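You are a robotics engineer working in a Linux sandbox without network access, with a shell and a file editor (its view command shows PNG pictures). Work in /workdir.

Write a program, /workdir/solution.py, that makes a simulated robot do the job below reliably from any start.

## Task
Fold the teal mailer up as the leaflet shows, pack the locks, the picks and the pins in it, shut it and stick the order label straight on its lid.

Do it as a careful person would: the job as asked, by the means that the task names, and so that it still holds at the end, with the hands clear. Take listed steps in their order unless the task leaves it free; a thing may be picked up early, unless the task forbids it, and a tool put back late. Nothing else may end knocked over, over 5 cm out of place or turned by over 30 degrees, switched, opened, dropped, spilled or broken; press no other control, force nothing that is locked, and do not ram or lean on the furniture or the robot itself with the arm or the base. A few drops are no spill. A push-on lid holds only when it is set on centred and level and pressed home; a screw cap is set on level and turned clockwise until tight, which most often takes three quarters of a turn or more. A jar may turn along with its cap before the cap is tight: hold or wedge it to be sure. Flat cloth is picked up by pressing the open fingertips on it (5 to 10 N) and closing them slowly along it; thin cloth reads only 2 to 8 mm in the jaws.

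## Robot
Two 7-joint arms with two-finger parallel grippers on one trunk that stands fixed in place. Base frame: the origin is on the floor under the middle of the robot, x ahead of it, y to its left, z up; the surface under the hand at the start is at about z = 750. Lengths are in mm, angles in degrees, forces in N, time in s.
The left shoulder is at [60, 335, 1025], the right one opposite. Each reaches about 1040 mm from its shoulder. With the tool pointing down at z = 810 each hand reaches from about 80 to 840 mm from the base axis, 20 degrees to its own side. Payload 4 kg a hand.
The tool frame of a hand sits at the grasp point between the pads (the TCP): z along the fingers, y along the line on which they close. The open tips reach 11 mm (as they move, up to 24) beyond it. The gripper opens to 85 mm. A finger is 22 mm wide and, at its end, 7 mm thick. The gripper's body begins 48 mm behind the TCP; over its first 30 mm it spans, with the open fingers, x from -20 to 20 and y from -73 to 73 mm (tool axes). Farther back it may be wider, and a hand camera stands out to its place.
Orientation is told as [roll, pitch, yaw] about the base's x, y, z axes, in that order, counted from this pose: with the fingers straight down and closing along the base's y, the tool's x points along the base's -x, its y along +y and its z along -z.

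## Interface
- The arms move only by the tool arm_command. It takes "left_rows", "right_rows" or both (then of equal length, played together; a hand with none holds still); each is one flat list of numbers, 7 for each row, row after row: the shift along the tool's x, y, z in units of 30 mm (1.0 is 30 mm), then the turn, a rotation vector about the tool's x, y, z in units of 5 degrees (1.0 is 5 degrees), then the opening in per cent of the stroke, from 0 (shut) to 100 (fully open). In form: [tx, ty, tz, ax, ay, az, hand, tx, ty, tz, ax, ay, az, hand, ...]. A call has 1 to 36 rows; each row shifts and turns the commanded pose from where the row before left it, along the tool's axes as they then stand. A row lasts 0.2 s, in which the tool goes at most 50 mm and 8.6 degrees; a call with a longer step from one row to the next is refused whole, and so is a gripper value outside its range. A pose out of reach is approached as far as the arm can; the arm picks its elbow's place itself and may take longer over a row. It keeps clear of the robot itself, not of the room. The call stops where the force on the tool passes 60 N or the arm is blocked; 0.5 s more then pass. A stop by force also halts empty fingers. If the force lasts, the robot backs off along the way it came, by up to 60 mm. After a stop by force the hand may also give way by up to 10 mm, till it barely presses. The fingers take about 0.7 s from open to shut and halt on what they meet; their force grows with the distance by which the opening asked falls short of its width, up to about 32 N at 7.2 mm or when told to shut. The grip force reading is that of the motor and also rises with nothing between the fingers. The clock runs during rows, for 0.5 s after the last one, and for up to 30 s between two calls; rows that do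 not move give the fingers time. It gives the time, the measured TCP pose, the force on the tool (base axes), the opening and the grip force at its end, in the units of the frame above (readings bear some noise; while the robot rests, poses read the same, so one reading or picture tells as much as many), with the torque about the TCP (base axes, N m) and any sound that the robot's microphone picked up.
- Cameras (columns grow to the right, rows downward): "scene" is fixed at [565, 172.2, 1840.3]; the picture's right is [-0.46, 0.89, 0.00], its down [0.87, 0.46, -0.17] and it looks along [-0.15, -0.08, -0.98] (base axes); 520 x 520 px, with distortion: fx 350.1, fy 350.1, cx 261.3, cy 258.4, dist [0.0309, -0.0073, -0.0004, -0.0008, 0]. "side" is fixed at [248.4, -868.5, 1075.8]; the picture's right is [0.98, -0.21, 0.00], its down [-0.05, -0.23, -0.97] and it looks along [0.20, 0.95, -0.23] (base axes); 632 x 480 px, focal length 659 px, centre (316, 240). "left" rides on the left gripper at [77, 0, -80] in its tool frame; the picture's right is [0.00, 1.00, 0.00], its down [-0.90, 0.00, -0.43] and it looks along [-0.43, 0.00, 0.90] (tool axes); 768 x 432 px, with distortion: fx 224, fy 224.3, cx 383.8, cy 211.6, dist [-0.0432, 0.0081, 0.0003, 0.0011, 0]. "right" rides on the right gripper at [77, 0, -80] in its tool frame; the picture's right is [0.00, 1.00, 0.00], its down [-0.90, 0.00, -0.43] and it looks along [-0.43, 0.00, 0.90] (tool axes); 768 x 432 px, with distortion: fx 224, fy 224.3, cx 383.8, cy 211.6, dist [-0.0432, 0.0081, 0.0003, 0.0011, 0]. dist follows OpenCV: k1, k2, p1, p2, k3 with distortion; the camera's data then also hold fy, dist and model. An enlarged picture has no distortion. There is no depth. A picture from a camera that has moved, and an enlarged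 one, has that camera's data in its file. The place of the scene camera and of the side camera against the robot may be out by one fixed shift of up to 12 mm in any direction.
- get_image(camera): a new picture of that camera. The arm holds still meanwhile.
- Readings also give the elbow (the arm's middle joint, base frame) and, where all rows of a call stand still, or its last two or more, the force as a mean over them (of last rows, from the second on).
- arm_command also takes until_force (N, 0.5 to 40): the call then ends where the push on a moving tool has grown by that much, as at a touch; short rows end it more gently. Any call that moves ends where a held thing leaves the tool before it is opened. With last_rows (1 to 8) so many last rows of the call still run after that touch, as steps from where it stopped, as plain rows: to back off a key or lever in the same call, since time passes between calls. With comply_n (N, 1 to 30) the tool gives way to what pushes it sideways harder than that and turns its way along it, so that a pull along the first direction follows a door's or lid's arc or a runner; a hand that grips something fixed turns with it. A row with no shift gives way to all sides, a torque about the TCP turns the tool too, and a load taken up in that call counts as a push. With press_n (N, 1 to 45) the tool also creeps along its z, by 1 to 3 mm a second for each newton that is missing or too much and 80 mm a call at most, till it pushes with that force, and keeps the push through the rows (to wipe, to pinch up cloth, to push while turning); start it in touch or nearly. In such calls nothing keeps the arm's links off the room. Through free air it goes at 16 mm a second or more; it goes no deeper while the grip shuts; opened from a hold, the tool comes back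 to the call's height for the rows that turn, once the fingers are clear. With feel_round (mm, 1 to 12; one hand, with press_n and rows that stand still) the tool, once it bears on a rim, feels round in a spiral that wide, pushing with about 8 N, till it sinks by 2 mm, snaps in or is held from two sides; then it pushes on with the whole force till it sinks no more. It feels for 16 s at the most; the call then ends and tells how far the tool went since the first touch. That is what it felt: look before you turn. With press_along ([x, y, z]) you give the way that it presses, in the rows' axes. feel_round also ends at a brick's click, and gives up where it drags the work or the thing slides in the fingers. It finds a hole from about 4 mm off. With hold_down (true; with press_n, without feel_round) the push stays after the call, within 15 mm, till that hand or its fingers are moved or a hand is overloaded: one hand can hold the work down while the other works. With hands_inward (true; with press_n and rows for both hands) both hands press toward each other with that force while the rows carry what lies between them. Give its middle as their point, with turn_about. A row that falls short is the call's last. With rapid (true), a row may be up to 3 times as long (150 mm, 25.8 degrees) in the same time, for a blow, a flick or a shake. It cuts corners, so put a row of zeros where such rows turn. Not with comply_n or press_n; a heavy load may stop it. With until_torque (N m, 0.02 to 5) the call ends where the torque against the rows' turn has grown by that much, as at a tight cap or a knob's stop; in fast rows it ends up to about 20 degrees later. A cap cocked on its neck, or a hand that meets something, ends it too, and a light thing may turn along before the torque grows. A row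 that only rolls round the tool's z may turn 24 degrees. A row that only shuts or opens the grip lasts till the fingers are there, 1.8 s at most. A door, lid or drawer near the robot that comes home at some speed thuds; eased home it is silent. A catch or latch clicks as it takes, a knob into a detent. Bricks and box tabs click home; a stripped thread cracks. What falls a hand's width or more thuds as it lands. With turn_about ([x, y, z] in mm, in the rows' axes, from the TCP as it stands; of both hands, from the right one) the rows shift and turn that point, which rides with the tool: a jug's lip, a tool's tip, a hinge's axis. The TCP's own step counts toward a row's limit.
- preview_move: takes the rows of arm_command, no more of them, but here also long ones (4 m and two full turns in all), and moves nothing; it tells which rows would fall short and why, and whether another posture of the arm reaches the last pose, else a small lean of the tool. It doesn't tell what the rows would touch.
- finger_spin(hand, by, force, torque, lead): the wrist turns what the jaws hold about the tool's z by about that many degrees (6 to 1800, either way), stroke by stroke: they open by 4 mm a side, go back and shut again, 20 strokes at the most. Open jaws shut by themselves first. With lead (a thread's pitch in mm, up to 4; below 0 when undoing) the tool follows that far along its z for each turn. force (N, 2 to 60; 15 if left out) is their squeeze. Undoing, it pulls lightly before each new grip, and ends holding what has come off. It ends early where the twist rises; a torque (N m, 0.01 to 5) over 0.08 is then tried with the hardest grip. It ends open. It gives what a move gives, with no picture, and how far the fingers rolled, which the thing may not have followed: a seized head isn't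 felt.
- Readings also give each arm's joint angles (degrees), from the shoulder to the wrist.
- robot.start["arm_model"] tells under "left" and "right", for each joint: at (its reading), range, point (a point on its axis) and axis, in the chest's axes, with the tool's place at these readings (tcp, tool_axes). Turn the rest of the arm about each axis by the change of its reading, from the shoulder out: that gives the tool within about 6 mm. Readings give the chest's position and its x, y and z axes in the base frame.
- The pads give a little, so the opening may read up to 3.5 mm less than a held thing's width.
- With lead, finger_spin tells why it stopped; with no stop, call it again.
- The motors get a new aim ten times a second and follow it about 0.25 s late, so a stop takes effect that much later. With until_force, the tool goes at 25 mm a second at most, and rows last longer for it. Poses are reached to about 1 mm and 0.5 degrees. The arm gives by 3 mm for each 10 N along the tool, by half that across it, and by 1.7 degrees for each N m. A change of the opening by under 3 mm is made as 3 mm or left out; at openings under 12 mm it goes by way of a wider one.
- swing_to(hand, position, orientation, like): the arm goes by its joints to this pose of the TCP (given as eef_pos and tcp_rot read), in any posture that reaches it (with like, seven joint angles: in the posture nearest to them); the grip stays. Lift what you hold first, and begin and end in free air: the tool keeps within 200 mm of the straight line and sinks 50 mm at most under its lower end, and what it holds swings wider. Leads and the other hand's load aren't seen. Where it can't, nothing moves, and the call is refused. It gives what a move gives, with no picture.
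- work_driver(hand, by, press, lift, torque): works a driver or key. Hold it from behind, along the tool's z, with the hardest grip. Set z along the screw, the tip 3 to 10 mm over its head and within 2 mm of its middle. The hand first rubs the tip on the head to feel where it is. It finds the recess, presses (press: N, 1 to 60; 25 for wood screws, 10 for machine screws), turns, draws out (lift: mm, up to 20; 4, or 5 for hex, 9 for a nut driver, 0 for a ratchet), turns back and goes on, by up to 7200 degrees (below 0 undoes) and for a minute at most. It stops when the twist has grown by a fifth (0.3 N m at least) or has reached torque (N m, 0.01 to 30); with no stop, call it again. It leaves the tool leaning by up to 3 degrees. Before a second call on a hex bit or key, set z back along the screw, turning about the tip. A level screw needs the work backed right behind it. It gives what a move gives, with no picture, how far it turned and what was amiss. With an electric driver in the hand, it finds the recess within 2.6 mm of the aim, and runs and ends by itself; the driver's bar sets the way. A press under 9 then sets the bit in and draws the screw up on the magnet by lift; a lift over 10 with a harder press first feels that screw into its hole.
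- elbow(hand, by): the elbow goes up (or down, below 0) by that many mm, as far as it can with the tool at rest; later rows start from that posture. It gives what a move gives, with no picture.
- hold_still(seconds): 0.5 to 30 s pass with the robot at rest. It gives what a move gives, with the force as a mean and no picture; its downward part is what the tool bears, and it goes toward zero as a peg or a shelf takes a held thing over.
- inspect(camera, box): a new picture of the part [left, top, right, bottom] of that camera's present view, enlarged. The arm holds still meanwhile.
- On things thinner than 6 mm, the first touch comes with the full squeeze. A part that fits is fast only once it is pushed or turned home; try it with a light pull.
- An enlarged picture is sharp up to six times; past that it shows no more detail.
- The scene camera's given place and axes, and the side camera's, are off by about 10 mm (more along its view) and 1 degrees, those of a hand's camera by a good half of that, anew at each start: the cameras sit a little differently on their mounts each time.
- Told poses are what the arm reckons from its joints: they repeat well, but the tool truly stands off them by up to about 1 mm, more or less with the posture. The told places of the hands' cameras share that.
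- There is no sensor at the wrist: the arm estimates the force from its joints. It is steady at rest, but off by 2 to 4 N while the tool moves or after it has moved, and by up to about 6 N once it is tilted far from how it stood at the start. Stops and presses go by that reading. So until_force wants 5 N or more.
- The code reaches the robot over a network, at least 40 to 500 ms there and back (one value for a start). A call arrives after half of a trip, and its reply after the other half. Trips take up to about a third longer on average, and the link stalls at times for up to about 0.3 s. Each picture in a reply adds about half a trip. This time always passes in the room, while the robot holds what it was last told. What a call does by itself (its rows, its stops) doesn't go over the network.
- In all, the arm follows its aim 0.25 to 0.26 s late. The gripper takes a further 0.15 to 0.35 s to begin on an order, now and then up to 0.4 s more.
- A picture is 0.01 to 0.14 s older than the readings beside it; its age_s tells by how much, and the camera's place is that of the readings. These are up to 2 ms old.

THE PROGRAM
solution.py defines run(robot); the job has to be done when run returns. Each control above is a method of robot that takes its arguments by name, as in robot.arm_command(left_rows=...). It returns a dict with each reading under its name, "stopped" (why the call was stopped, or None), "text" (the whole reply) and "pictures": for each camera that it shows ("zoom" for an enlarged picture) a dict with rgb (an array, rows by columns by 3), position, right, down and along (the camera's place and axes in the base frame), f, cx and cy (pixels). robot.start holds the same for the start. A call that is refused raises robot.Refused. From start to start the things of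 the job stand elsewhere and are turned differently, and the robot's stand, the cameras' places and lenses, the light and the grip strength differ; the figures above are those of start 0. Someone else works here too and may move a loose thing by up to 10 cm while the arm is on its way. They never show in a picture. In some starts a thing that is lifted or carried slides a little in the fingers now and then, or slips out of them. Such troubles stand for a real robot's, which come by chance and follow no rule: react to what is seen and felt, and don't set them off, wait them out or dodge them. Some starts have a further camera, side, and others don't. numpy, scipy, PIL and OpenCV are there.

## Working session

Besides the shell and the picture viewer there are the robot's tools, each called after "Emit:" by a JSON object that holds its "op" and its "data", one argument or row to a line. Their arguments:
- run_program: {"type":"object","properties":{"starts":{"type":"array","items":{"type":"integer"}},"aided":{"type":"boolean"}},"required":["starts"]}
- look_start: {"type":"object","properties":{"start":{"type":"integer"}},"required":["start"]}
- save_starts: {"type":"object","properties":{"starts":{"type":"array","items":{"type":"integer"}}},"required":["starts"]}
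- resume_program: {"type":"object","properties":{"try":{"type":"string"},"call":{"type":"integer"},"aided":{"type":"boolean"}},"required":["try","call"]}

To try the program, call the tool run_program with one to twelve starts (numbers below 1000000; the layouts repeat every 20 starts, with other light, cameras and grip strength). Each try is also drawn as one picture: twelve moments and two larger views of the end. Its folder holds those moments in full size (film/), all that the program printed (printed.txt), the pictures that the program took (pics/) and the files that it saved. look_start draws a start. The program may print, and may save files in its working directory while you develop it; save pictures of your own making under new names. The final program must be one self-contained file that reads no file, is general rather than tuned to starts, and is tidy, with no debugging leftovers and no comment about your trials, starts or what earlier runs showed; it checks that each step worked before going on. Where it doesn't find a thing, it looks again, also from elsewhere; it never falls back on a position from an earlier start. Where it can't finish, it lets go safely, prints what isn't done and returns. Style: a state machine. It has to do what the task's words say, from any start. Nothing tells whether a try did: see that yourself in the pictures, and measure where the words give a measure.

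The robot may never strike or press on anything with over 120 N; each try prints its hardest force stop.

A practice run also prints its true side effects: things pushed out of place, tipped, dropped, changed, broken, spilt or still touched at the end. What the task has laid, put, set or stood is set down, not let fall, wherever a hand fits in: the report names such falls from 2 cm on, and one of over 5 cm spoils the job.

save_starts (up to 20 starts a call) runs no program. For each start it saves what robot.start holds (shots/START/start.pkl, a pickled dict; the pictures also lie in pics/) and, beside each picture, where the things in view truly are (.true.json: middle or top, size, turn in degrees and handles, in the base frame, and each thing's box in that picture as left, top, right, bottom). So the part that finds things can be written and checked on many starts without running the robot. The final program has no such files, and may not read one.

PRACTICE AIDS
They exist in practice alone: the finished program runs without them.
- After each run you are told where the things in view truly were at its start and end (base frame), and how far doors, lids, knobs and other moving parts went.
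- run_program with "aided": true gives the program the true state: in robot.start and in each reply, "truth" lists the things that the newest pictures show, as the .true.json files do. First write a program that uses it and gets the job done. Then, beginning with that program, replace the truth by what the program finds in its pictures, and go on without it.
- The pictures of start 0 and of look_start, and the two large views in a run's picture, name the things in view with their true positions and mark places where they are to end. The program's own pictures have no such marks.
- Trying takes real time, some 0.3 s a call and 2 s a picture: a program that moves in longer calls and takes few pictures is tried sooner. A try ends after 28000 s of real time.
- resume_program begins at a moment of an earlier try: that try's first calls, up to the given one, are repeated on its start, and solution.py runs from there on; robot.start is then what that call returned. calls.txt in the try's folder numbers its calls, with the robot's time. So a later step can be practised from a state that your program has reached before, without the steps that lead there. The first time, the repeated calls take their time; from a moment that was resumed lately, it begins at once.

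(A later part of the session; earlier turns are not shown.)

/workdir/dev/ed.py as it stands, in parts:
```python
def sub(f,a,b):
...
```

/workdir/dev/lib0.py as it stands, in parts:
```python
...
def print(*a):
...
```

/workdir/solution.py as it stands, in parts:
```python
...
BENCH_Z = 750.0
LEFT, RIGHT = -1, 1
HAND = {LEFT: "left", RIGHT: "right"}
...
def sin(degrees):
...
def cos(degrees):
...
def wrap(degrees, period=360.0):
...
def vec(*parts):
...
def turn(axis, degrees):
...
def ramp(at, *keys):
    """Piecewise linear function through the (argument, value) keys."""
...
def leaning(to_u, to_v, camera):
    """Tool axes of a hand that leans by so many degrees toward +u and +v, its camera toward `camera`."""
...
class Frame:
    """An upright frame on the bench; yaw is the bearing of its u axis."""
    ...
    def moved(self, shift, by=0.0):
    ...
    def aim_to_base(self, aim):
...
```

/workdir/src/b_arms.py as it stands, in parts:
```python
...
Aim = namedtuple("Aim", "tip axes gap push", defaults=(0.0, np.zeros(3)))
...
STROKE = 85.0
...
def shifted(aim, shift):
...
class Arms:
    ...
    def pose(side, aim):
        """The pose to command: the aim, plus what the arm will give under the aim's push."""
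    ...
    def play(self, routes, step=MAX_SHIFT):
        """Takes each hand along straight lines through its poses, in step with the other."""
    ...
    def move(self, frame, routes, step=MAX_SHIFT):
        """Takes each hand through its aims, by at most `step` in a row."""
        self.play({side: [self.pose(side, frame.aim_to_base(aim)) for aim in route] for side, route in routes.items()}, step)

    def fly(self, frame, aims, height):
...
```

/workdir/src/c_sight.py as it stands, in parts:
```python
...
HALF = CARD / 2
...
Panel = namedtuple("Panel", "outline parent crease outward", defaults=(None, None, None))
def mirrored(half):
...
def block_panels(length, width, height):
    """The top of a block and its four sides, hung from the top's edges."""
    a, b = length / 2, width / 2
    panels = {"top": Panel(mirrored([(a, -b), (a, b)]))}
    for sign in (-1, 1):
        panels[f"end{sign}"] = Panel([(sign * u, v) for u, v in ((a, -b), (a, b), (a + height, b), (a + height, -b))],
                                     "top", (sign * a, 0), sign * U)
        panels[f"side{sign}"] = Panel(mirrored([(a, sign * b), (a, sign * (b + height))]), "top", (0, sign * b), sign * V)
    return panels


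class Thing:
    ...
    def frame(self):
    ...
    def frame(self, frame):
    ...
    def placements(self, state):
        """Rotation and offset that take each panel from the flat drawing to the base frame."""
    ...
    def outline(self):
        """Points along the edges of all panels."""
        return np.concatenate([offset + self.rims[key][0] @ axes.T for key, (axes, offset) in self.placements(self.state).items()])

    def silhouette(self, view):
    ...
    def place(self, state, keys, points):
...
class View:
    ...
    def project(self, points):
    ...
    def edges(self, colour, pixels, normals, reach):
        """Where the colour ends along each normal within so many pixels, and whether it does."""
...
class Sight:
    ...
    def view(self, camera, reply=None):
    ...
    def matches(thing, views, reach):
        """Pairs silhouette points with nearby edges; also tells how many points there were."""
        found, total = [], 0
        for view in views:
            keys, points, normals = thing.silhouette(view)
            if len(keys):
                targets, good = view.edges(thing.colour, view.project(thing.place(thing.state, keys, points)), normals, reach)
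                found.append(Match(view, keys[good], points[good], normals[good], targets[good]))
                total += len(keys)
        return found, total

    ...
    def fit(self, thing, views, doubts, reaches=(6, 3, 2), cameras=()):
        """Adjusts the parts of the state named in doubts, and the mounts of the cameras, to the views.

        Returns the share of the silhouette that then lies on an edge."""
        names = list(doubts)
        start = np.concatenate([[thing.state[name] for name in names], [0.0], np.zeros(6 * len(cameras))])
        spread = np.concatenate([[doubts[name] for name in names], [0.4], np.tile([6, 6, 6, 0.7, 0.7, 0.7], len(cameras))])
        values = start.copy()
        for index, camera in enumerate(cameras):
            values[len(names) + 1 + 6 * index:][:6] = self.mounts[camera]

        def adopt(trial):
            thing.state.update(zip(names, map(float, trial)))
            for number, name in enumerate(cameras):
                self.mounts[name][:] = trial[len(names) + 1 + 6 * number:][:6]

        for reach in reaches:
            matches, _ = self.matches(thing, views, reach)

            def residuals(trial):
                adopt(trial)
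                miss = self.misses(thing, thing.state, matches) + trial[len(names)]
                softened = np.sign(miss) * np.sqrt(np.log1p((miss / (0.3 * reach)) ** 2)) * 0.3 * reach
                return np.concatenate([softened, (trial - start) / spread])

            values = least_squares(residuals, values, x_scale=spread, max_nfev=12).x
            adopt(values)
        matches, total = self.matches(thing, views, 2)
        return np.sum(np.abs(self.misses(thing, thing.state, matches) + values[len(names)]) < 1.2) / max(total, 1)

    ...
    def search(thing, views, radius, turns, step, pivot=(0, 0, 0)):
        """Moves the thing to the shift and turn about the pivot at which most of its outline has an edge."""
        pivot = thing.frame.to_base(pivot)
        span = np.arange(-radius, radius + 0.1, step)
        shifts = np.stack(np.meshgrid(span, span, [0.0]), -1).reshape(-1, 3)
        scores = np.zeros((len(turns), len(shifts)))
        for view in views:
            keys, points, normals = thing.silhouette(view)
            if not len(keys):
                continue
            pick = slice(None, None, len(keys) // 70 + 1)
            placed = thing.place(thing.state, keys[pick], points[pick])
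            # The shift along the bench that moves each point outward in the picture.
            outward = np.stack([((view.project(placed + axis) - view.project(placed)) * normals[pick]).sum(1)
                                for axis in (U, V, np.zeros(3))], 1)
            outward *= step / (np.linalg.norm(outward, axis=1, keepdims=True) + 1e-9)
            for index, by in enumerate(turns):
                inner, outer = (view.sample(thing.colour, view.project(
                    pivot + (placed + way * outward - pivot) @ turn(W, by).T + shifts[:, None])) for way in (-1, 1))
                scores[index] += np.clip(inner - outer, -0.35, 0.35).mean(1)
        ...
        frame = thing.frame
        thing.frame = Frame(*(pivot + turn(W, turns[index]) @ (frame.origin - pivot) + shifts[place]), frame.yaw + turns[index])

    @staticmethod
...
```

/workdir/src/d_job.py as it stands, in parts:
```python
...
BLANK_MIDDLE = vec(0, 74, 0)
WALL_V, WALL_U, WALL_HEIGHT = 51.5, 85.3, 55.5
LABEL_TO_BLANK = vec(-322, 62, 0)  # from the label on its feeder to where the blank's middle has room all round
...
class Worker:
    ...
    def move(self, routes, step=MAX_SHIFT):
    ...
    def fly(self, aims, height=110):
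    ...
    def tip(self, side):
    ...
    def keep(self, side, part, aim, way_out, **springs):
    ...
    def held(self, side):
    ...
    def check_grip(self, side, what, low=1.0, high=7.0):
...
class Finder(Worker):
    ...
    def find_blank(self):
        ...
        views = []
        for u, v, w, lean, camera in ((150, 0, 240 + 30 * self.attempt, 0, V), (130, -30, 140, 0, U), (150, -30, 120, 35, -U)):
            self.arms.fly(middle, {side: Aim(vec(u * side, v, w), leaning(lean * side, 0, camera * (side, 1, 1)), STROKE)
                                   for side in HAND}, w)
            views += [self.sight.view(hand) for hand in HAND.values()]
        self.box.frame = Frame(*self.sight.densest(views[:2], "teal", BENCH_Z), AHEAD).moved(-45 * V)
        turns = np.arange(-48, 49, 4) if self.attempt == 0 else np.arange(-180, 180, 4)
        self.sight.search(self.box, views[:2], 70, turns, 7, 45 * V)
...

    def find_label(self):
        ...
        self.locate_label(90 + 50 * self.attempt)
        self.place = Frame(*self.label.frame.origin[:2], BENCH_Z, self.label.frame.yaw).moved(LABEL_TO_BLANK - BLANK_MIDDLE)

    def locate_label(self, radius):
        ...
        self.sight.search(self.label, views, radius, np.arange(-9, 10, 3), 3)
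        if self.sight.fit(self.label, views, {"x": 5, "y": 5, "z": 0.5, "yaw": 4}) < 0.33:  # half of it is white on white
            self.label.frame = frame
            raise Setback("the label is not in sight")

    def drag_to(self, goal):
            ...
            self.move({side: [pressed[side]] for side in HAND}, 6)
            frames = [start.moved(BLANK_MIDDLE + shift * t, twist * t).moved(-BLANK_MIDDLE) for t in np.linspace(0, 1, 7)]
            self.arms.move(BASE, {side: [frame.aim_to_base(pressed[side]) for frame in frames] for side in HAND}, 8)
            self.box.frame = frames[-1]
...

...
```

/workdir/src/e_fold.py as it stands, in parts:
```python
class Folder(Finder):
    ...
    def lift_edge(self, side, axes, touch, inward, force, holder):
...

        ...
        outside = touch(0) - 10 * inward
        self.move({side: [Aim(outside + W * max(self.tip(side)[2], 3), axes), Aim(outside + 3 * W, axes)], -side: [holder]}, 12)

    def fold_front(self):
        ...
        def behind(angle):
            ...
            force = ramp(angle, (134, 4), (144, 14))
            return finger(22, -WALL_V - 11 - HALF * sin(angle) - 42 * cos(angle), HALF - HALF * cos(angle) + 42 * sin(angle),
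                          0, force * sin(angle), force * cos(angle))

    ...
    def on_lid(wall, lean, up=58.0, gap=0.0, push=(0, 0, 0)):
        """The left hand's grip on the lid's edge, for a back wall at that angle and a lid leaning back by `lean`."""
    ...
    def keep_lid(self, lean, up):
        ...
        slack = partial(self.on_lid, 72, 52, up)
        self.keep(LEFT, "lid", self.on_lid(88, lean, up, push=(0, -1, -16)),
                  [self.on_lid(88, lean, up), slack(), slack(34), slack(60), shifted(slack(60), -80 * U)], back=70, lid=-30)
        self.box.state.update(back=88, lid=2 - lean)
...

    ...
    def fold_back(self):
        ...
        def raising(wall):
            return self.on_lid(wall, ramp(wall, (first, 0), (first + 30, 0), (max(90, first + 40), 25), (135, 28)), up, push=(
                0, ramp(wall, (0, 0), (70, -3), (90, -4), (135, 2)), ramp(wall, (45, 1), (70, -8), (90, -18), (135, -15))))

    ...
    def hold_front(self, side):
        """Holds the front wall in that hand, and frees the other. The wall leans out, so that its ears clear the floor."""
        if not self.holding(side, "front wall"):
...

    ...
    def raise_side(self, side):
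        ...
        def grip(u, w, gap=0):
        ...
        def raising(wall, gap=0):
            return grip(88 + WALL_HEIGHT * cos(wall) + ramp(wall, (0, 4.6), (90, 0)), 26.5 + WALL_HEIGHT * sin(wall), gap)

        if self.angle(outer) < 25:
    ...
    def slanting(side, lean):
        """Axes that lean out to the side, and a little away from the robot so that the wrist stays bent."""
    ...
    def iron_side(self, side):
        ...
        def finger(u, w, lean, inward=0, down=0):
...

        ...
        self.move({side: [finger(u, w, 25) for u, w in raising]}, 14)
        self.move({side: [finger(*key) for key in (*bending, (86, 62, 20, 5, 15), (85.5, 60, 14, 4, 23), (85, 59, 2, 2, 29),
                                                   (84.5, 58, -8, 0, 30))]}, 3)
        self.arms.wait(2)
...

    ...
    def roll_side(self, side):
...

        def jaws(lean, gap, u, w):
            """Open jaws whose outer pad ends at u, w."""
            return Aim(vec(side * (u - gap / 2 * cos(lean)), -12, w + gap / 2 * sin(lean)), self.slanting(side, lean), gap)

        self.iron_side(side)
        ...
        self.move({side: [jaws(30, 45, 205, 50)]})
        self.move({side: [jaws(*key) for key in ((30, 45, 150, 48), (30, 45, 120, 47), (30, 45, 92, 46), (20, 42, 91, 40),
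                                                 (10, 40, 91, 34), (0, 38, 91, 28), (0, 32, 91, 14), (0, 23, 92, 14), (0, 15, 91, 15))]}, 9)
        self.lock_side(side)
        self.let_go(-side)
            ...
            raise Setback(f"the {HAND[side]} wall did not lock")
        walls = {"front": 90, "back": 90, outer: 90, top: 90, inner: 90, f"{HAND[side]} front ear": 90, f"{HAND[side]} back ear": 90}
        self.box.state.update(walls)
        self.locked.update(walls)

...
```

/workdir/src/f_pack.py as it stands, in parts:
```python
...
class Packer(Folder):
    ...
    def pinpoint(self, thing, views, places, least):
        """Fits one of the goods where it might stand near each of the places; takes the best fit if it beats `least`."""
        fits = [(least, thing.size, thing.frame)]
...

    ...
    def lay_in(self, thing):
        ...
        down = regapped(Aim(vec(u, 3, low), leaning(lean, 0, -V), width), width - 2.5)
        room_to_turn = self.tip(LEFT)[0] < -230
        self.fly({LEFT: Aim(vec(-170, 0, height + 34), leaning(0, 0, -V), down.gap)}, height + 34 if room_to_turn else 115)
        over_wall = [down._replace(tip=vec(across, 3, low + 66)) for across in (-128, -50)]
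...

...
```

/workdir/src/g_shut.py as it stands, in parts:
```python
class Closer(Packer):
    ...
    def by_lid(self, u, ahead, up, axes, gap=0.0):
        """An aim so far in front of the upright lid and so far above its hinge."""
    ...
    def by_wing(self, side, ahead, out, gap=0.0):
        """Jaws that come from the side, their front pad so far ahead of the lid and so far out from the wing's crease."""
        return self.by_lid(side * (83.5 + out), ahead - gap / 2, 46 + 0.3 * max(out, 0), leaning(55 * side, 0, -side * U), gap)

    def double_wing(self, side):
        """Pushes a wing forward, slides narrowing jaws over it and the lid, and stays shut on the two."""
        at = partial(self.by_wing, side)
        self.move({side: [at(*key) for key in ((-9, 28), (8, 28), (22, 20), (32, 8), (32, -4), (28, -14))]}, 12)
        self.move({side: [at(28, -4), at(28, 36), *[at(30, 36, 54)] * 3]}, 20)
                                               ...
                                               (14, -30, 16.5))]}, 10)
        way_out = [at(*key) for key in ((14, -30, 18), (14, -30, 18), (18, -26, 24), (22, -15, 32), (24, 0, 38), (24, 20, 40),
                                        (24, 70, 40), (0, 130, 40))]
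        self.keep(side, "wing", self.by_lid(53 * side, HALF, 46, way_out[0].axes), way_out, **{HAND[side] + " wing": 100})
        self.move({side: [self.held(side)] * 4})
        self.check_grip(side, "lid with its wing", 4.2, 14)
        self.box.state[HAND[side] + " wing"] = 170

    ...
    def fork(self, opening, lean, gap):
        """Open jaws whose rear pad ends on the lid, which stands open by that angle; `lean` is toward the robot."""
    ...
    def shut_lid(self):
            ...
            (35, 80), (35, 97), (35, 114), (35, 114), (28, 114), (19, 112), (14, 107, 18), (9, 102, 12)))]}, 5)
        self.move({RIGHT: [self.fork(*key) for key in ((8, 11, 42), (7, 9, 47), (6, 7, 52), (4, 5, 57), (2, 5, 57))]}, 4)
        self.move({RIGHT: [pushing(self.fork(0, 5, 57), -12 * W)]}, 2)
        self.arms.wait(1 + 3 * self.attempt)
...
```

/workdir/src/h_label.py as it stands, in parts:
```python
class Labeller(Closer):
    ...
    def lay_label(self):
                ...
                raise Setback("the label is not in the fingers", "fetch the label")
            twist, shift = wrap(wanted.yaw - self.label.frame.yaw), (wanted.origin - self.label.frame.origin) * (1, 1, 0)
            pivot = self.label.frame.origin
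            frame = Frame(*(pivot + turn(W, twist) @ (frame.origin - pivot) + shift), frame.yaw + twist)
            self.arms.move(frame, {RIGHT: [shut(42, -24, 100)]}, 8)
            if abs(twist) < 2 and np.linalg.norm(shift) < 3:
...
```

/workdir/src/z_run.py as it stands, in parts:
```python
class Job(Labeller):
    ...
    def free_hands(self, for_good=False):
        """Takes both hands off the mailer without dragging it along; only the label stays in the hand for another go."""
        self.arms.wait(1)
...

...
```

```bash
cd /workdir && cp -r src bak/src_087 && cp solution.py /tmp/before.py && python3 - <<'E'
exec(open('dev/ed.py').read())
sub('src/b_arms.py','''        self.play({side: [self.pose(side, frame.aim_to_base(aim)) for aim in route] for side, route in routes.items()}, step)''',
'''        self.play({side: [self.pose(side, frame.aim_to_base(aim)) for aim in route]
                   for side, route in routes.items()}, step)''')
sub('src/c_sight.py','''        panels[f"side{sign}"] = Panel(mirrored([(a, sign * b), (a, sign * (b + height))]), "top", (0, sign * b), sign * V)''',
'''        panels[f"side{sign}"] = Panel(mirrored([(a, sign * b), (a, sign * (b + height))]),
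                                      "top", (0, sign * b), sign * V)''')
sub('src/c_sight.py','''        return np.concatenate([offset + self.rims[key][0] @ axes.T for key, (axes, offset) in self.placements(self.state).items()])''',
'''        return np.concatenate([offset + self.rims[key][0] @ axes.T
                               for key, (axes, offset) in self.placements(self.state).items()])''')
sub('src/c_sight.py','''                targets, good = view.edges(thing.colour, view.project(thing.place(thing.state, keys, points)), normals, reach)
''','''                pixels = view.project(thing.place(thing.state, keys, points))
                targets, good = view.edges(thing.colour, pixels, normals, reach)
''')
sub('src/c_sight.py','''        spread = np.concatenate([[doubts[name] for name in names], [0.4], np.tile([6, 6, 6, 0.7, 0.7, 0.7], len(cameras))])''',
'''        spread = np.concatenate([[doubts[name] for name in names], [0.4],
                                 np.tile([6, 6, 6, 0.7, 0.7, 0.7], len(cameras))])''')
sub('src/c_sight.py','''        thing.frame = Frame(*(pivot + turn(W, turns[index]) @ (frame.origin - pivot) + shifts[place]), frame.yaw + turns[index])''',
'''        thing.frame = Frame(*(pivot + turn(W, turns[index]) @ (frame.origin - pivot) + shifts[place]),
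                            frame.yaw + turns[index])''')
sub('src/d_job.py','''        for u, v, w, lean, camera in ((150, 0, 240 + 30 * self.attempt, 0, V), (130, -30, 140, 0, U), (150, -30, 120, 35, -U)):
            self.arms.fly(middle, {side: Aim(vec(u * side, v, w), leaning(lean * side, 0, camera * (side, 1, 1)), STROKE)
                                   for side in HAND}, w)
''','''        for u, v, w, lean, camera in ((150, 0, 240 + 30 * self.attempt, 0, V), (130, -30, 140, 0, U),
                                      (150, -30, 120, 35, -U)):
            stances = {side: Aim(vec(u * side, v, w), leaning(lean * side, 0, camera * (side, 1, 1)), STROKE)
                       for side in HAND}
            self.arms.fly(middle, stances, w)
''')
sub('src/d_job.py','''        self.place = Frame(*self.label.frame.origin[:2], BENCH_Z, self.label.frame.yaw).moved(LABEL_TO_BLANK - BLANK_MIDDLE)''',
'''        feeder = Frame(*self.label.frame.origin[:2], BENCH_Z, self.label.frame.yaw)
        self.place = feeder.moved(LABEL_TO_BLANK - BLANK_MIDDLE)''')
sub('src/d_job.py','''        if self.sight.fit(self.label, views, {"x": 5, "y": 5, "z": 0.5, "yaw": 4}) < 0.33:  # half of it is white on white
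''','''        # Half of the label's outline is white on white, so little of it can be asked for.
        if self.sight.fit(self.label, views, {"x": 5, "y": 5, "z": 0.5, "yaw": 4}) < 0.33:
''')
sub('src/d_job.py','''            frames = [start.moved(BLANK_MIDDLE + shift * t, twist * t).moved(-BLANK_MIDDLE) for t in np.linspace(0, 1, 7)]''',
'''            frames = [start.moved(BLANK_MIDDLE + shift * t, twist * t).moved(-BLANK_MIDDLE)
                      for t in np.linspace(0, 1, 7)]''')
sub('src/e_fold.py','''        self.move({side: [Aim(outside + W * max(self.tip(side)[2], 3), axes), Aim(outside + 3 * W, axes)], -side: [holder]}, 12)''',
'''        self.move({side: [Aim(outside + W * max(self.tip(side)[2], 3), axes), Aim(outside + 3 * W, axes)],
                   -side: [holder]}, 12)''')
sub('src/e_fold.py','''            return finger(22, -WALL_V - 11 - HALF * sin(angle) - 42 * cos(angle), HALF - HALF * cos(angle) + 42 * sin(angle),
                          0, force * sin(angle), force * cos(angle))''',
'''            return finger(22, -WALL_V - 11 - HALF * sin(angle) - 42 * cos(angle),
                          HALF - HALF * cos(angle) + 42 * sin(angle), 0, force * sin(angle), force * cos(angle))''')
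sub('src/e_fold.py','''        self.keep(LEFT, "lid", self.on_lid(88, lean, up, push=(0, -1, -16)),
                  [self.on_lid(88, lean, up), slack(), slack(34), slack(60), shifted(slack(60), -80 * U)], back=70, lid=-30)''',
'''        way_out = [self.on_lid(88, lean, up), slack(), slack(34), slack(60), shifted(slack(60), -80 * U)]
        self.keep(LEFT, "lid", self.on_lid(88, lean, up, push=(0, -1, -16)), way_out, back=70, lid=-30)''')
sub('src/e_fold.py','''            return self.on_lid(wall, ramp(wall, (first, 0), (first + 30, 0), (max(90, first + 40), 25), (135, 28)), up, push=(
                0, ramp(wall, (0, 0), (70, -3), (90, -4), (135, 2)), ramp(wall, (45, 1), (70, -8), (90, -18), (135, -15))))''',
'''            lean = ramp(wall, (first, 0), (first + 30, 0), (max(90, first + 40), 25), (135, 28))
            return self.on_lid(wall, lean, up, push=(0, ramp(wall, (0, 0), (70, -3), (90, -4), (135, 2)),
                                                     ramp(wall, (45, 1), (70, -8), (90, -18), (135, -15))))''')
sub('src/e_fold.py','''"""Holds the front wall in that hand, and frees the other. The wall leans out, so that its ears clear the floor."""''',
'''"""Holds the front wall in that hand, leaning out so that its ears clear the floor, and frees the other."""''')
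sub('src/e_fold.py','''            return grip(88 + WALL_HEIGHT * cos(wall) + ramp(wall, (0, 4.6), (90, 0)), 26.5 + WALL_HEIGHT * sin(wall), gap)''',
'''            return grip(88 + WALL_HEIGHT * cos(wall) + ramp(wall, (0, 4.6), (90, 0)),
                        26.5 + WALL_HEIGHT * sin(wall), gap)''')
sub('src/e_fold.py','''        self.move({side: [finger(*key) for key in (*bending, (86, 62, 20, 5, 15), (85.5, 60, 14, 4, 23), (85, 59, 2, 2, 29),
                                                   (84.5, 58, -8, 0, 30))]}, 3)''',
'''        pressing = ((86, 62, 20, 5, 15), (85.5, 60, 14, 4, 23), (85, 59, 2, 2, 29), (84.5, 58, -8, 0, 30))
        self.move({side: [finger(*key) for key in bending + pressing]}, 3)''')
sub('src/e_fold.py','''            return Aim(vec(side * (u - gap / 2 * cos(lean)), -12, w + gap / 2 * sin(lean)), self.slanting(side, lean), gap)''',
'''            return Aim(vec(side * (u - gap / 2 * cos(lean)), -12, w + gap / 2 * sin(lean)),
                       self.slanting(side, lean), gap)''')
sub('src/e_fold.py','''        self.move({side: [jaws(*key) for key in ((30, 45, 150, 48), (30, 45, 120, 47), (30, 45, 92, 46), (20, 42, 91, 40),
                                                 (10, 40, 91, 34), (0, 38, 91, 28), (0, 32, 91, 14), (0, 23, 92, 14), (0, 15, 91, 15))]}, 9)''',
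'''        self.move({side: [jaws(*key) for key in (
            (30, 45, 150, 48), (30, 45, 120, 47), (30, 45, 92, 46), (20, 42, 91, 40), (10, 40, 91, 34),
            (0, 38, 91, 28), (0, 32, 91, 14), (0, 23, 92, 14), (0, 15, 91, 15))]}, 9)''')
sub('src/e_fold.py','''        walls = {"front": 90, "back": 90, outer: 90, top: 90, inner: 90, f"{HAND[side]} front ear": 90, f"{HAND[side]} back ear": 90}
        self.box.state.update(walls)''','''        walls = ("front", "back", outer, top, inner, f"{HAND[side]} front ear", f"{HAND[side]} back ear")
        self.box.state.update(dict.fromkeys(walls, 90))''')
sub('src/f_pack.py','''"""Fits one of the goods where it might stand near each of the places; takes the best fit if it beats `least`."""''',
'''"""Fits one of the goods as it might stand near each place, and takes the best fit if it beats `least`."""''')
sub('src/f_pack.py','''        room_to_turn = self.tip(LEFT)[0] < -230
        self.fly({LEFT: Aim(vec(-170, 0, height + 34), leaning(0, 0, -V), down.gap)}, height + 34 if room_to_turn else 115)''',
'''        beside, room_to_turn = Aim(vec(-170, 0, height + 34), leaning(0, 0, -V), down.gap), self.tip(LEFT)[0] < -230
        self.fly({LEFT: beside}, height + 34 if room_to_turn else 115)''')
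sub('src/g_shut.py','''        """Jaws that come from the side, their front pad so far ahead of the lid and so far out from the wing's crease."""
        return self.by_lid(side * (83.5 + out), ahead - gap / 2, 46 + 0.3 * max(out, 0), leaning(55 * side, 0, -side * U), gap)''',
'''        """Jaws from the side, their front pad so far ahead of the lid and so far out from the wing's crease."""
        return self.by_lid(side * (83.5 + out), ahead - gap / 2, 46 + 0.3 * max(out, 0),
                           leaning(55 * side, 0, -side * U), gap)''')
sub('src/g_shut.py','''        way_out = [at(*key) for key in ((14, -30, 18), (14, -30, 18), (18, -26, 24), (22, -15, 32), (24, 0, 38), (24, 20, 40),
                                        (24, 70, 40), (0, 130, 40))]
        self.keep(side, "wing", self.by_lid(53 * side, HALF, 46, way_out[0].axes), way_out, **{HAND[side] + " wing": 100})
        self.move({side: [self.held(side)] * 4})
        self.check_grip(side, "lid with its wing", 4.2, 14)
        self.box.state[HAND[side] + " wing"] = 170''',
'''        way_out = [at(*key) for key in ((14, -30, 18), (14, -30, 18), (18, -26, 24), (22, -15, 32), (24, 0, 38),
                                        (24, 20, 40), (24, 70, 40), (0, 130, 40))]
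        self.keep(side, "wing", self.by_lid(53 * side, HALF, 46, way_out[0].axes), way_out, **{wing: 100})
        self.move({side: [self.held(side)] * 4})
        self.check_grip(side, "lid with its wing", 4.2, 14)
        self.box.state[wing] = 170''')
sub('src/g_shut.py','''        at = partial(self.by_wing, side)
''','''        at, wing = partial(self.by_wing, side), HAND[side] + " wing"
''')
sub('src/g_shut.py','''        self.move({RIGHT: [self.fork(*key) for key in ((8, 11, 42), (7, 9, 47), (6, 7, 52), (4, 5, 57), (2, 5, 57))]}, 4)''',
'''        self.move({RIGHT: [self.fork(*key) for key in (
            (8, 11, 42), (7, 9, 47), (6, 7, 52), (4, 5, 57), (2, 5, 57))]}, 4)''')
sub('src/h_label.py','''            twist, shift = wrap(wanted.yaw - self.label.frame.yaw), (wanted.origin - self.label.frame.origin) * (1, 1, 0)
            pivot = self.label.frame.origin
''','''            pivot = self.label.frame.origin
            twist, shift = wrap(wanted.yaw - self.label.frame.yaw), (wanted.origin - pivot) * (1, 1, 0)
''')
sub('src/z_run.py','''"""Takes both hands off the mailer without dragging it along; only the label stays in the hand for another go."""''',
'''"""Takes both hands off the mailer without dragging it; only the label stays in the hand for another go."""''')
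E
python3 dev/mk2.py final; awk 'length>120{print FILENAME": "FNR": "length}' solution.py; diff /tmp/before.py solution.py | grep -c '^>' ; grep -n -i -E 'trial|start [0-9]|run [0-9]|debug|todo|layout' solution.py | head
```

```text
59
629:        def adopt(trial):
630:            thing.state.update(zip(names, map(float, trial)))
632:                self.mounts[name][:] = trial[len(names) + 1 + 6 * number:][:6]
637:            def residuals(trial):
638:                adopt(trial)
639:                miss = self.misses(thing, thing.state, matches) + trial[len(names)]
641:                return np.concatenate([softened, (trial - start) / spread])
```

```bash
cd /workdir && sed -i 's/\btrial\b/guess/g' src/c_sight.py && python3 dev/mk2.py final && python3 -c "import solution; print('ok')" && cp solution.py bak/solution_088.py && grep -c guess solution.py; rm -rf __pycache__
```

```text
ok
7
```

Emit:
{"op": "run_program", "data": {
  "starts": [1000,1001,1002,1003,1004,1005,1006,1007,1008,1009,1010,1011],
  "aided": false
}}

```text
start 1000: the program ran to its end; ended at 816 s after 337 calls; force stops 1, the hardest at 60 N; side effects: none; picture: runs/088_start1000/film.png
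truly, at the start (base frame, mm): teal mailer middle [387.0, 94.0, 751.0], turned -90.0 degrees; locks middle [470.0, 456.0, 767.0], turned -99.0 degrees; teal mailer inside top [391.0, 94.0, 753.0], turned -90.0 degrees; picks middle [333.0, 484.0, 767.0], turned -97.0 degrees; pins middle [401.0, 470.0, 767.0], turned -106.0 degrees; order label middle [396.0, -253.0, 825.0], turned -89.0 degrees; teal mailer right outer wall middle [387.0, -22.0, 751.0], turned to -0.0 degrees (shut 90.0, open 0.0); teal mailer right wall top middle [387.0, -53.0, 751.0], turned to -0.0 degrees (shut 90.0, open 0.0); teal mailer right front ear middle [310.0, -13.0, 751.0], turned to -0.0 degrees (shut 90.0, open 0.0); teal mailer right back ear middle [465.0, -13.0, 751.0], turned to 0.0 degrees (shut 90.0, open 0.0); teal mailer right inner wall middle [387.0, -83.0, 751.0], turned to -0.0 degrees (shut 90.0, open 0.0); teal mailer front wall middle [308.0, 94.0, 751.0], turned to 0.0 degrees (shut 90.0, open 0.0); teal mailer back wall middle [466.0, 94.0, 751.0], turned to -0.0 degrees (shut 90.0, open 0.0); goods board middle [401.0, 470.0, 754.0], turned -102.0 degrees; teal mailer right lid wing middle [544.0, -3.0, 751.0], turned to 0.0 degrees (shut 90.0, open 0.0); teal mailer lid middle [544.0, 94.0, 751.0], turned to -0.0 degrees (shut 90.0, open 0.0)
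truly, at the end (base frame, mm): teal mailer middle [417.0, 118.0, 751.0], turned -89.0 degrees; locks middle [417.0, 169.0, 761.0], turned -179.0 degrees; teal mailer inside top [421.0, 118.0, 753.0], turned -89.0 degrees; pins middle [417.0, 124.0, 761.0], turned -179.0 degrees; order label middle [419.0, 98.0, 806.0], turned -89.0 degrees; teal mailer right wall top middle [419.0, 33.0, 806.0], turned to 91.5 degrees (shut 90.0, open 0.0); teal mailer left wall top middle [415.0, 203.0, 807.0], turned to 90.0 degrees (shut 90.0, open 0.0); teal mailer right front ear middle [389.0, 33.0, 778.0], turned to 89.4 degrees (shut 90.0, open 0.0); teal mailer left front ear middle [386.0, 203.0, 778.0], turned to 89.4 degrees (shut 90.0, open 0.0); teal mailer right outer wall middle [419.0, 30.0, 779.0], turned to 89.5 degrees (shut 90.0, open 0.0); teal mailer left outer wall middle [415.0, 207.0, 779.0], turned to 89.5 degrees (shut 90.0, open 0.0); teal mailer left lid wing middle [416.0, 195.0, 784.0], turned to 92.0 degrees (shut 90.0, open 0.0); teal mailer right inner wall middle [419.0, 37.0, 780.0], turned to 87.7 degrees (shut 90.0, open 0.0); teal mailer left inner wall middle [415.0, 200.0, 780.0], turned to 89.3 degrees (shut 90.0, open 0.0); teal mailer right lid wing middle [419.0, 46.0, 785.0], turned to 103.3 degrees (shut 90.0, open 0.0); teal mailer left back ear middle [444.0, 204.0, 777.0], turned to 89.4 degrees (shut 90.0, open 0.0)
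truly, parts that move: teal mailer right outer wall turns from 90 (shut) to 0 (open) degrees: -0 at the start, -0 to 90.1 on the way, 89.5 at the end; teal mailer right wall top turns from 90 (shut) to 0 (open) degrees: -0 at the start, -1.2 to 95 on the way, 91.5 at the end; teal mailer right front ear turns from 90 (shut) to 0 (open) degrees: -0 at the start, -53 to 151.8 on the way, 89.4 at the end; teal mailer right back ear turns from 90 (shut) to 0 (open) degrees: 0 at the start, -0.5 to 154.4 on the way, 89.4 at the end; teal mailer right inner wall turns from 90 (shut) to 0 (open) degrees: -0 at the start, -0 to 109.8 on the way, 87.7 at the end; teal mailer front wall turns from 90 (shut) to 0 (open) degrees: 0 at the start, 0 to 153.2 on the way, 89.3 at the end; teal mailer back wall turns from 90 (shut) to 0 (open) degrees: -0 at the start, -0 to 134.6 on the way, 91.2 at the end; teal mailer right lid wing turns from 90 (shut) to 0 (open) degrees: 0 at the start, -0.2 to 172 on the way, 103.3 at the end
Setback in 'roll the left side': stopped in row 16 (left hand): the force on the tool passed its limit at 60 N (the readings are from after the stop); the commanded pose is now the measured one
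The mailer is folded, packed, shut and labelled.

start 1001: the program ran to its end; ended at 950 s after 367 calls; force stops 0; side effects: none; picture: runs/088_start1001/film.png
truly, at the start (base frame, mm): teal mailer middle [371.0, -109.0, 751.0], turned -66.0 degrees; locks middle [349.0, 187.0, 767.0], turned 176.0 degrees; teal mailer inside top [375.0, -107.0, 753.0], turned -66.0 degrees; picks middle [366.0, 326.0, 767.0], turned 178.0 degrees; pins middle [358.0, 256.0, 767.0], turned 169.0 degrees; order label middle [390.0, -450.0, 825.0], turned -90.0 degrees; teal mailer right back ear middle [486.0, -175.0, 751.0], turned to 0.0 degrees (shut 90.0, open 0.0); teal mailer right lid wing middle [554.0, -133.0, 751.0], turned to 0.0 degrees (shut 90.0, open 0.0); teal mailer right outer wall middle [419.0, -215.0, 751.0], turned to -0.0 degrees (shut 90.0, open 0.0); teal mailer right wall top middle [431.0, -243.0, 751.0], turned to -0.0 degrees (shut 90.0, open 0.0); teal mailer right inner wall middle [443.0, -270.0, 751.0], turned to -0.0 degrees (shut 90.0, open 0.0); teal mailer back wall middle [444.0, -76.0, 751.0], turned to -0.0 degrees (shut 90.0, open 0.0); teal mailer lid middle [514.0, -45.0, 751.0], turned to -0.0 degrees (shut 90.0, open 0.0); teal mailer right front ear middle [344.0, -238.0, 751.0], turned to -0.0 degrees (shut 90.0, open 0.0); teal mailer tuck flap middle [582.0, -15.0, 751.0], turned to -0.0 degrees (shut 90.0, open 0.0); goods board middle [358.0, 256.0, 754.0], turned 173.0 degrees
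truly, at the end (base frame, mm): teal mailer middle [411.0, -78.0, 751.0], turned -93.0 degrees; locks middle [417.0, -29.0, 761.0], turned -4.0 degrees; teal mailer inside top [415.0, -78.0, 753.0], turned -93.0 degrees; picks middle [410.0, -118.0, 761.0], turned -4.0 degrees; pins middle [414.0, -74.0, 761.0], turned -2.0 degrees; order label middle [412.0, -98.0, 806.0], turned -92.0 degrees; teal mailer right wall top middle [407.0, -163.0, 806.0], turned to 90.8 degrees (shut 90.0, open 0.0); teal mailer left wall top middle [416.0, 8.0, 806.0], turned to 94.6 degrees (shut 90.0, open 0.0); teal mailer right front ear middle [377.0, -161.0, 778.0], turned to 89.4 degrees (shut 90.0, open 0.0); teal mailer right outer wall middle [407.0, -166.0, 779.0], turned to 89.5 degrees (shut 90.0, open 0.0); teal mailer left front ear middle [386.0, 9.0, 778.0], turned to 89.4 degrees (shut 90.0, open 0.0); teal mailer right inner wall middle [407.0, -159.0, 780.0], turned to 88.4 degrees (shut 90.0, open 0.0); teal mailer left outer wall middle [416.0, 11.0, 779.0], turned to 89.5 degrees (shut 90.0, open 0.0); teal mailer right lid wing middle [408.0, -150.0, 785.0], turned to 103.3 degrees (shut 90.0, open 0.0); teal mailer left lid wing middle [416.0, -1.0, 784.0], turned to 91.5 degrees (shut 90.0, open 0.0); teal mailer left inner wall middle [415.0, 4.0, 779.0], turned to 84.6 degrees (shut 90.0, open 0.0)
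truly, parts that move: teal mailer right back ear turns from 90 (shut) to 0 (open) degrees: 0 at the start, -1.2 to 160 on the way, 89.4 at the end; teal mailer right lid wing turns from 90 (shut) to 0 (open) degrees: 0 at the start, 0 to 172 on the way, 103.3 at the end; teal mailer right outer wall turns from 90 (shut) to 0 (open) degrees: -0 at the start, -0 to 90.7 on the way, 89.5 at the end; teal mailer right wall top turns from 90 (shut) to 0 (open) degrees: -0 at the start, -0 to 95 on the way, 90.8 at the end; teal mailer right inner wall turns from 90 (shut) to 0 (open) degrees: -0 at the start, -8.2 to 120.9 on the way, 88.4 at the end; teal mailer back wall turns from 90 (shut) to 0 (open) degrees: -0 at the start, -0 to 137.5 on the way, 91.2 at the end; teal mailer lid turns from 90 (shut) to 0 (open) degrees: -0 at the start, -76.6 to 94.6 on the way, 91.5 at the end; teal mailer right front ear turns from 90 (shut) to 0 (open) degrees: -0 at the start, -57.5 to 152.1 on the way, 89.4 at the end
Setback in 'roll the right side': the right wall did not lock
The mailer is folded, packed, shut and labelled.

start 1002: the program ran to its end; ended at 813 s after 342 calls; force stops 0; side effects: none; picture: runs/088_start1002/film.png
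truly, at the start (base frame, mm): teal mailer middle [320.0, -35.0, 751.0], turned -117.0 degrees; locks middle [351.0, 356.0, 767.0], turned -8.0 degrees; teal mailer inside top [324.0, -37.0, 753.0], turned -117.0 degrees; picks middle [325.0, 218.0, 767.0], turned -6.0 degrees; pins middle [338.0, 287.0, 767.0], turned -15.0 degrees; order label middle [341.0, -412.0, 825.0], turned -90.0 degrees; label cassette middle [570.0, 270.0, 774.0], turned -90.0 degrees; pencil middle [590.0, 197.0, 753.0], turned -90.0 degrees; teal mailer lid middle [460.0, -105.0, 751.0], turned to -0.0 degrees (shut 90.0, open 0.0); pencil middle [590.0, 173.0, 753.0], turned -90.0 degrees; teal mailer back wall middle [391.0, -71.0, 751.0], turned to -0.0 degrees (shut 90.0, open 0.0); pencil middle [590.0, 149.0, 753.0], turned -90.0 degrees; teal mailer left lid wing middle [504.0, -19.0, 751.0], turned to 0.0 degrees (shut 90.0, open 0.0); teal mailer tuck flap middle [526.0, -138.0, 751.0], turned to -0.0 degrees (shut 90.0, open 0.0); teal mailer left inner wall middle [399.0, 123.0, 751.0], turned to -0.0 degrees (shut 90.0, open 0.0); pencil middle [590.0, 125.0, 753.0], turned -90.0 degrees
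truly, at the end (base frame, mm): teal mailer middle [393.0, -40.0, 751.0], turned -92.0 degrees; locks middle [393.0, 9.0, 761.0], turned 178.0 degrees; teal mailer inside top [397.0, -40.0, 753.0], turned -92.0 degrees; picks middle [386.0, -82.0, 761.0], turned 178.0 degrees; pins middle [392.0, -37.0, 761.0], turned 178.0 degrees; order label middle [393.0, -61.0, 806.0], turned -91.0 degrees; teal mailer right wall top middle [390.0, -125.0, 807.0], turned to 82.1 degrees (shut 90.0, open 0.0); teal mailer left wall top middle [396.0, 45.0, 806.0], turned to 94.4 degrees (shut 90.0, open 0.0); teal mailer right front ear middle [360.0, -124.0, 778.0], turned to 89.4 degrees (shut 90.0, open 0.0); teal mailer left front ear middle [366.0, 46.0, 778.0], turned to 89.4 degrees (shut 90.0, open 0.0); teal mailer right outer wall middle [390.0, -129.0, 779.0], turned to 89.5 degrees (shut 90.0, open 0.0); teal mailer right inner wall middle [390.0, -122.0, 781.0], turned to 97.1 degrees (shut 90.0, open 0.0); teal mailer left outer wall middle [396.0, 48.0, 779.0], turned to 89.5 degrees (shut 90.0, open 0.0); teal mailer right lid wing middle [391.0, -113.0, 785.0], turned to 103.3 degrees (shut 90.0, open 0.0); teal mailer left lid wing middle [396.0, 36.0, 784.0], turned to 91.0 degrees (shut 90.0, open 0.0); teal mailer left inner wall middle [396.0, 41.0, 779.0], turned to 84.8 degrees (shut 90.0, open 0.0)
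truly, parts that move: teal mailer lid turns from 90 (shut) to 0 (open) degrees: -0 at the start, -74.5 to 94.3 on the way, 91.5 at the end; teal mailer back wall turns from 90 (shut) to 0 (open) degrees: -0 at the start, -0 to 135.3 on the way, 91.2 at the end; teal mailer left lid wing turns from 90 (shut) to 0 (open) degrees: 0 at the start, -0.5 to 172 on the way, 91 at the end; teal mailer tuck flap turns from 90 (shut) to 0 (open) degrees: -0 at the start, -0 to 138.4 on the way, 88 at the end; teal mailer left inner wall turns from 90 (shut) to 0 (open) degrees: -0 at the start, -0 to 108.4 on the way, 84.8 at the end; teal mailer left back ear turns from 90 (shut) to 0 (open) degrees: 0 at the start, -1.3 to 153 on the way, 89.5 at the end; teal mailer right lid wing turns from 90 (shut) to 0 (open) degrees: 0 at the start, -0.6 to 172 on the way, 103.3 at the end; teal mailer left wall top turns from 90 (shut) to 0 (open) degrees: -0 at the start, -3.4 to 94.7 on the way, 94.4 at the end
The mailer is folded, packed, shut and labelled.

start 1003: the program ran to its end; ended at 763 s after 335 calls; force stops 0; side effects: none; picture: runs/088_start1003/film.png
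truly, at the start (base frame, mm): teal mailer middle [449.0, -4.0, 751.0], turned -95.0 degrees; locks middle [373.0, 282.0, 767.0], turned 92.0 degrees; teal mailer inside top [453.0, -5.0, 753.0], turned -95.0 degrees; picks middle [513.0, 280.0, 767.0], turned 94.0 degrees; pins middle [443.0, 281.0, 767.0], turned 85.0 degrees; order label middle [440.0, -350.0, 825.0], turned -90.0 degrees; teal mailer right back ear middle [516.0, -118.0, 751.0], turned to 0.0 degrees (shut 90.0, open 0.0); teal mailer right lid wing middle [596.0, -115.0, 751.0], turned to 0.0 degrees (shut 90.0, open 0.0); teal mailer right outer wall middle [438.0, -120.0, 751.0], turned to -0.0 degrees (shut 90.0, open 0.0); teal mailer right wall top middle [436.0, -151.0, 751.0], turned to -0.0 degrees (shut 90.0, open 0.0); teal mailer right inner wall middle [433.0, -180.0, 751.0], turned to -0.0 degrees (shut 90.0, open 0.0); teal mailer back wall middle [527.0, -11.0, 751.0], turned to -0.0 degrees (shut 90.0, open 0.0); teal mailer lid middle [604.0, -18.0, 751.0], turned to -0.0 degrees (shut 90.0, open 0.0); goods board middle [443.0, 281.0, 754.0], turned 89.0 degrees; teal mailer right front ear middle [362.0, -104.0, 751.0], turned to -0.0 degrees (shut 90.0, open 0.0); label cassette middle [670.0, 320.0, 774.0], turned -90.0 degrees
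truly, at the end (base frame, mm): teal mailer middle [416.0, 24.0, 751.0], turned -92.0 degrees; locks middle [416.0, 72.0, 761.0], turned -1.0 degrees; teal mailer inside top [420.0, 23.0, 753.0], turned -92.0 degrees; picks middle [412.0, -17.0, 761.0], turned -1.0 degrees; pins middle [413.0, 28.0, 761.0], turned -1.0 degrees; order label middle [419.0, 4.0, 806.0], turned -92.0 degrees; teal mailer right wall top middle [413.0, -62.0, 806.0], turned to 92.4 degrees (shut 90.0, open 0.0); teal mailer left wall top middle [419.0, 109.0, 806.0], turned to 94.3 degrees (shut 90.0, open 0.0); teal mailer left front ear middle [390.0, 110.0, 778.0], turned to 89.4 degrees (shut 90.0, open 0.0); teal mailer right front ear middle [384.0, -60.0, 778.0], turned to 89.4 degrees (shut 90.0, open 0.0); teal mailer right outer wall middle [413.0, -65.0, 779.0], turned to 89.5 degrees (shut 90.0, open 0.0); teal mailer left outer wall middle [419.0, 112.0, 779.0], turned to 89.5 degrees (shut 90.0, open 0.0); teal mailer right inner wall middle [413.0, -58.0, 780.0], turned to 86.9 degrees (shut 90.0, open 0.0); teal mailer right lid wing middle [414.0, -49.0, 785.0], turned to 103.3 degrees (shut 90.0, open 0.0); teal mailer left lid wing middle [420.0, 100.0, 784.0], turned to 92.2 degrees (shut 90.0, open 0.0); teal mailer left inner wall middle [419.0, 105.0, 779.0], turned to 84.9 degrees (shut 90.0, open 0.0)
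truly, parts that move: teal mailer right back ear turns from 90 (shut) to 0 (open) degrees: 0 at the start, -1.3 to 160.4 on the way, 89.4 at the end; teal mailer right lid wing turns from 90 (shut) to 0 (open) degrees: 0 at the start, 0 to 172 on the way, 103.3 at the end; teal mailer right outer wall turns from 90 (shut) to 0 (open) degrees: -0 at the start, -0 to 90.5 on the way, 89.5 at the end; teal mailer right wall top turns from 90 (shut) to 0 (open) degrees: -0 at the start, -3.4 to 95.2 on the way, 92.4 at the end; teal mailer right inner wall turns from 90 (shut) to 0 (open) degrees: -0 at the start, -0 to 106.2 on the way, 86.9 at the end; teal mailer back wall turns from 90 (shut) to 0 (open) degrees: -0 at the start, -0 to 135.3 on the way, 91.2 at the end; teal mailer lid turns from 90 (shut) to 0 (open) degrees: -0 at the start, -73.8 to 93.3 on the way, 91.5 at the end; teal mailer right front ear turns from 90 (shut) to 0 (open) degrees: -0 at the start, -63.7 to 152.1 on the way, 89.4 at the end
Setback in 'pack the pins': stopped in row 10 (left hand): the held thing left the tool; the commanded pose is now the measured one
The mailer is folded, packed, shut and labelled.

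start 1004: the program ran to its end; ended at 732 s after 287 calls; force stops 0; side effects: none; picture: runs/088_start1004/film.png
truly, at the start (base frame, mm): teal mailer middle [489.0, 36.0, 751.0], turned -99.0 degrees; locks middle [543.0, 450.0, 767.0], turned -12.0 degrees; teal mailer inside top [493.0, 35.0, 753.0], turned -99.0 degrees; picks middle [507.0, 315.0, 767.0], turned -10.0 degrees; pins middle [525.0, 383.0, 767.0], turned -19.0 degrees; order label middle [478.0, -306.0, 825.0], turned -90.0 degrees; goods board middle [525.0, 383.0, 754.0], turned -15.0 degrees; teal mailer right outer wall middle [471.0, -79.0, 751.0], turned to -0.0 degrees (shut 90.0, open 0.0); teal mailer right wall top middle [467.0, -109.0, 751.0], turned to -0.0 degrees (shut 90.0, open 0.0); teal mailer right inner wall middle [462.0, -139.0, 751.0], turned to -0.0 degrees (shut 90.0, open 0.0); teal mailer right front ear middle [396.0, -58.0, 751.0], turned to -0.0 degrees (shut 90.0, open 0.0); teal mailer right back ear middle [549.0, -82.0, 751.0], turned to 0.0 degrees (shut 90.0, open 0.0); teal mailer front wall middle [412.0, 48.0, 751.0], turned to 0.0 degrees (shut 90.0, open 0.0); label cassette middle [720.0, 370.0, 774.0], turned -90.0 degrees; teal mailer left inner wall middle [517.0, 211.0, 751.0], turned to -0.0 degrees (shut 90.0, open 0.0); teal mailer back wall middle [568.0, 24.0, 751.0], turned to -0.0 degrees (shut 90.0, open 0.0)
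truly, at the end (base frame, mm): teal mailer middle [407.0, 13.0, 751.0], turned -89.0 degrees; locks middle [543.0, 450.0, 767.0], turned -12.0 degrees; teal mailer inside top [411.0, 13.0, 753.0], turned -89.0 degrees; picks middle [507.0, 315.0, 767.0], turned -10.0 degrees; pins middle [525.0, 383.0, 767.0], turned -19.0 degrees; order label middle [478.0, -306.0, 825.0], turned -90.0 degrees; teal mailer left inner wall middle [405.0, 159.0, 816.0], turned to 26.7 degrees (shut 90.0, open 0.0); teal mailer right inner wall middle [408.0, -87.0, 809.0], turned to 68.2 degrees (shut 90.0, open 0.0); teal mailer right wall top middle [409.0, -112.0, 796.0], turned to 41.3 degrees (shut 90.0, open 0.0); teal mailer left wall top middle [406.0, 146.0, 789.0], turned to 0.4 degrees (shut 90.0, open 0.0); teal mailer right front ear middle [376.0, -73.0, 780.0], turned to 87.2 degrees (shut 90.0, open 0.0); teal mailer left front ear middle [374.0, 99.0, 780.0], turned to 86.6 degrees (shut 90.0, open 0.0); teal mailer right outer wall middle [408.0, -94.0, 772.0], turned to 47.9 degrees (shut 90.0, open 0.0); teal mailer left outer wall middle [406.0, 123.0, 769.0], turned to 40.1 degrees (shut 90.0, open 0.0); teal mailer right back ear middle [448.0, -74.0, 784.0], turned to 83.2 degrees (shut 90.0, open 0.0); teal mailer left back ear middle [446.0, 99.0, 784.0], turned to 88.2 degrees (shut 90.0, open 0.0)
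truly, parts that move: teal mailer right outer wall turns from 90 (shut) to 0 (open) degrees: -0 at the start, -0 to 90.5 on the way, 47.9 at the end; teal mailer right wall top turns from 90 (shut) to 0 (open) degrees: -0 at the start, -0 to 76.8 on the way, 41.3 at the end; teal mailer right inner wall turns from 90 (shut) to 0 (open) degrees: -0 at the start, -7.7 to 122.1 on the way, 68.2 at the end; teal mailer right front ear turns from 90 (shut) to 0 (open) degrees: -0 at the start, -57.7 to 151.6 on the way, 87.2 at the end; teal mailer right back ear turns from 90 (shut) to 0 (open) degrees: 0 at the start, -1.2 to 155.9 on the way, 83.2 at the end; teal mailer front wall turns from 90 (shut) to 0 (open) degrees: 0 at the start, 0 to 154.6 on the way, 84.7 at the end; teal mailer left inner wall turns from 90 (shut) to 0 (open) degrees: -0 at the start, -0 to 78.7 on the way, 26.7 at the end; teal mailer back wall turns from 90 (shut) to 0 (open) degrees: -0 at the start, -0 to 137.6 on the way, 82.7 at the end
Setback in 'roll the right side': the right wall did not lock
Setback in 'roll the right side': the right wall did not lock
Setback in 'roll the right side': the right wall did not lock
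Setback in 'roll the right side': the right wall did not lock
Not done: roll the right side, roll the left side, pack the locks, pack the picks, pack the pins, make room, crease the tuck, crease the wings, shut the lid, fetch the label, lay the label, press the label down

start 1005: the program ran to its end; ended at 753 s after 329 calls; force stops 0; side effects: none; picture: runs/088_start1005/film.png
truly, at the start (base frame, mm): teal mailer middle [511.0, 155.0, 751.0], turned -107.0 degrees; locks middle [485.0, 487.0, 767.0], turned 86.0 degrees; teal mailer inside top [514.0, 153.0, 753.0], turned -107.0 degrees; picks middle [624.0, 471.0, 767.0], turned 88.0 degrees; pins middle [554.0, 479.0, 767.0], turned 79.0 degrees; order label middle [490.0, -258.0, 825.0], turned -91.0 degrees; teal mailer right front ear middle [405.0, 74.0, 751.0], turned to -0.0 degrees (shut 90.0, open 0.0); teal mailer right inner wall middle [460.0, -15.0, 751.0], turned to -0.0 degrees (shut 90.0, open 0.0); teal mailer right wall top middle [468.0, 14.0, 751.0], turned to -0.0 degrees (shut 90.0, open 0.0); teal mailer right outer wall middle [477.0, 43.0, 751.0], turned to -0.0 degrees (shut 90.0, open 0.0); teal mailer front wall middle [435.0, 177.0, 751.0], turned to 0.0 degrees (shut 90.0, open 0.0); teal mailer right back ear middle [554.0, 29.0, 751.0], turned to 0.0 degrees (shut 90.0, open 0.0); teal mailer back wall middle [586.0, 132.0, 751.0], turned to -0.0 degrees (shut 90.0, open 0.0); goods board middle [554.0, 479.0, 754.0], turned 83.0 degrees; teal mailer right lid wing middle [633.0, 17.0, 751.0], turned to 0.0 degrees (shut 90.0, open 0.0); teal mailer left front ear middle [467.0, 280.0, 751.0], turned to -0.0 degrees (shut 90.0, open 0.0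)
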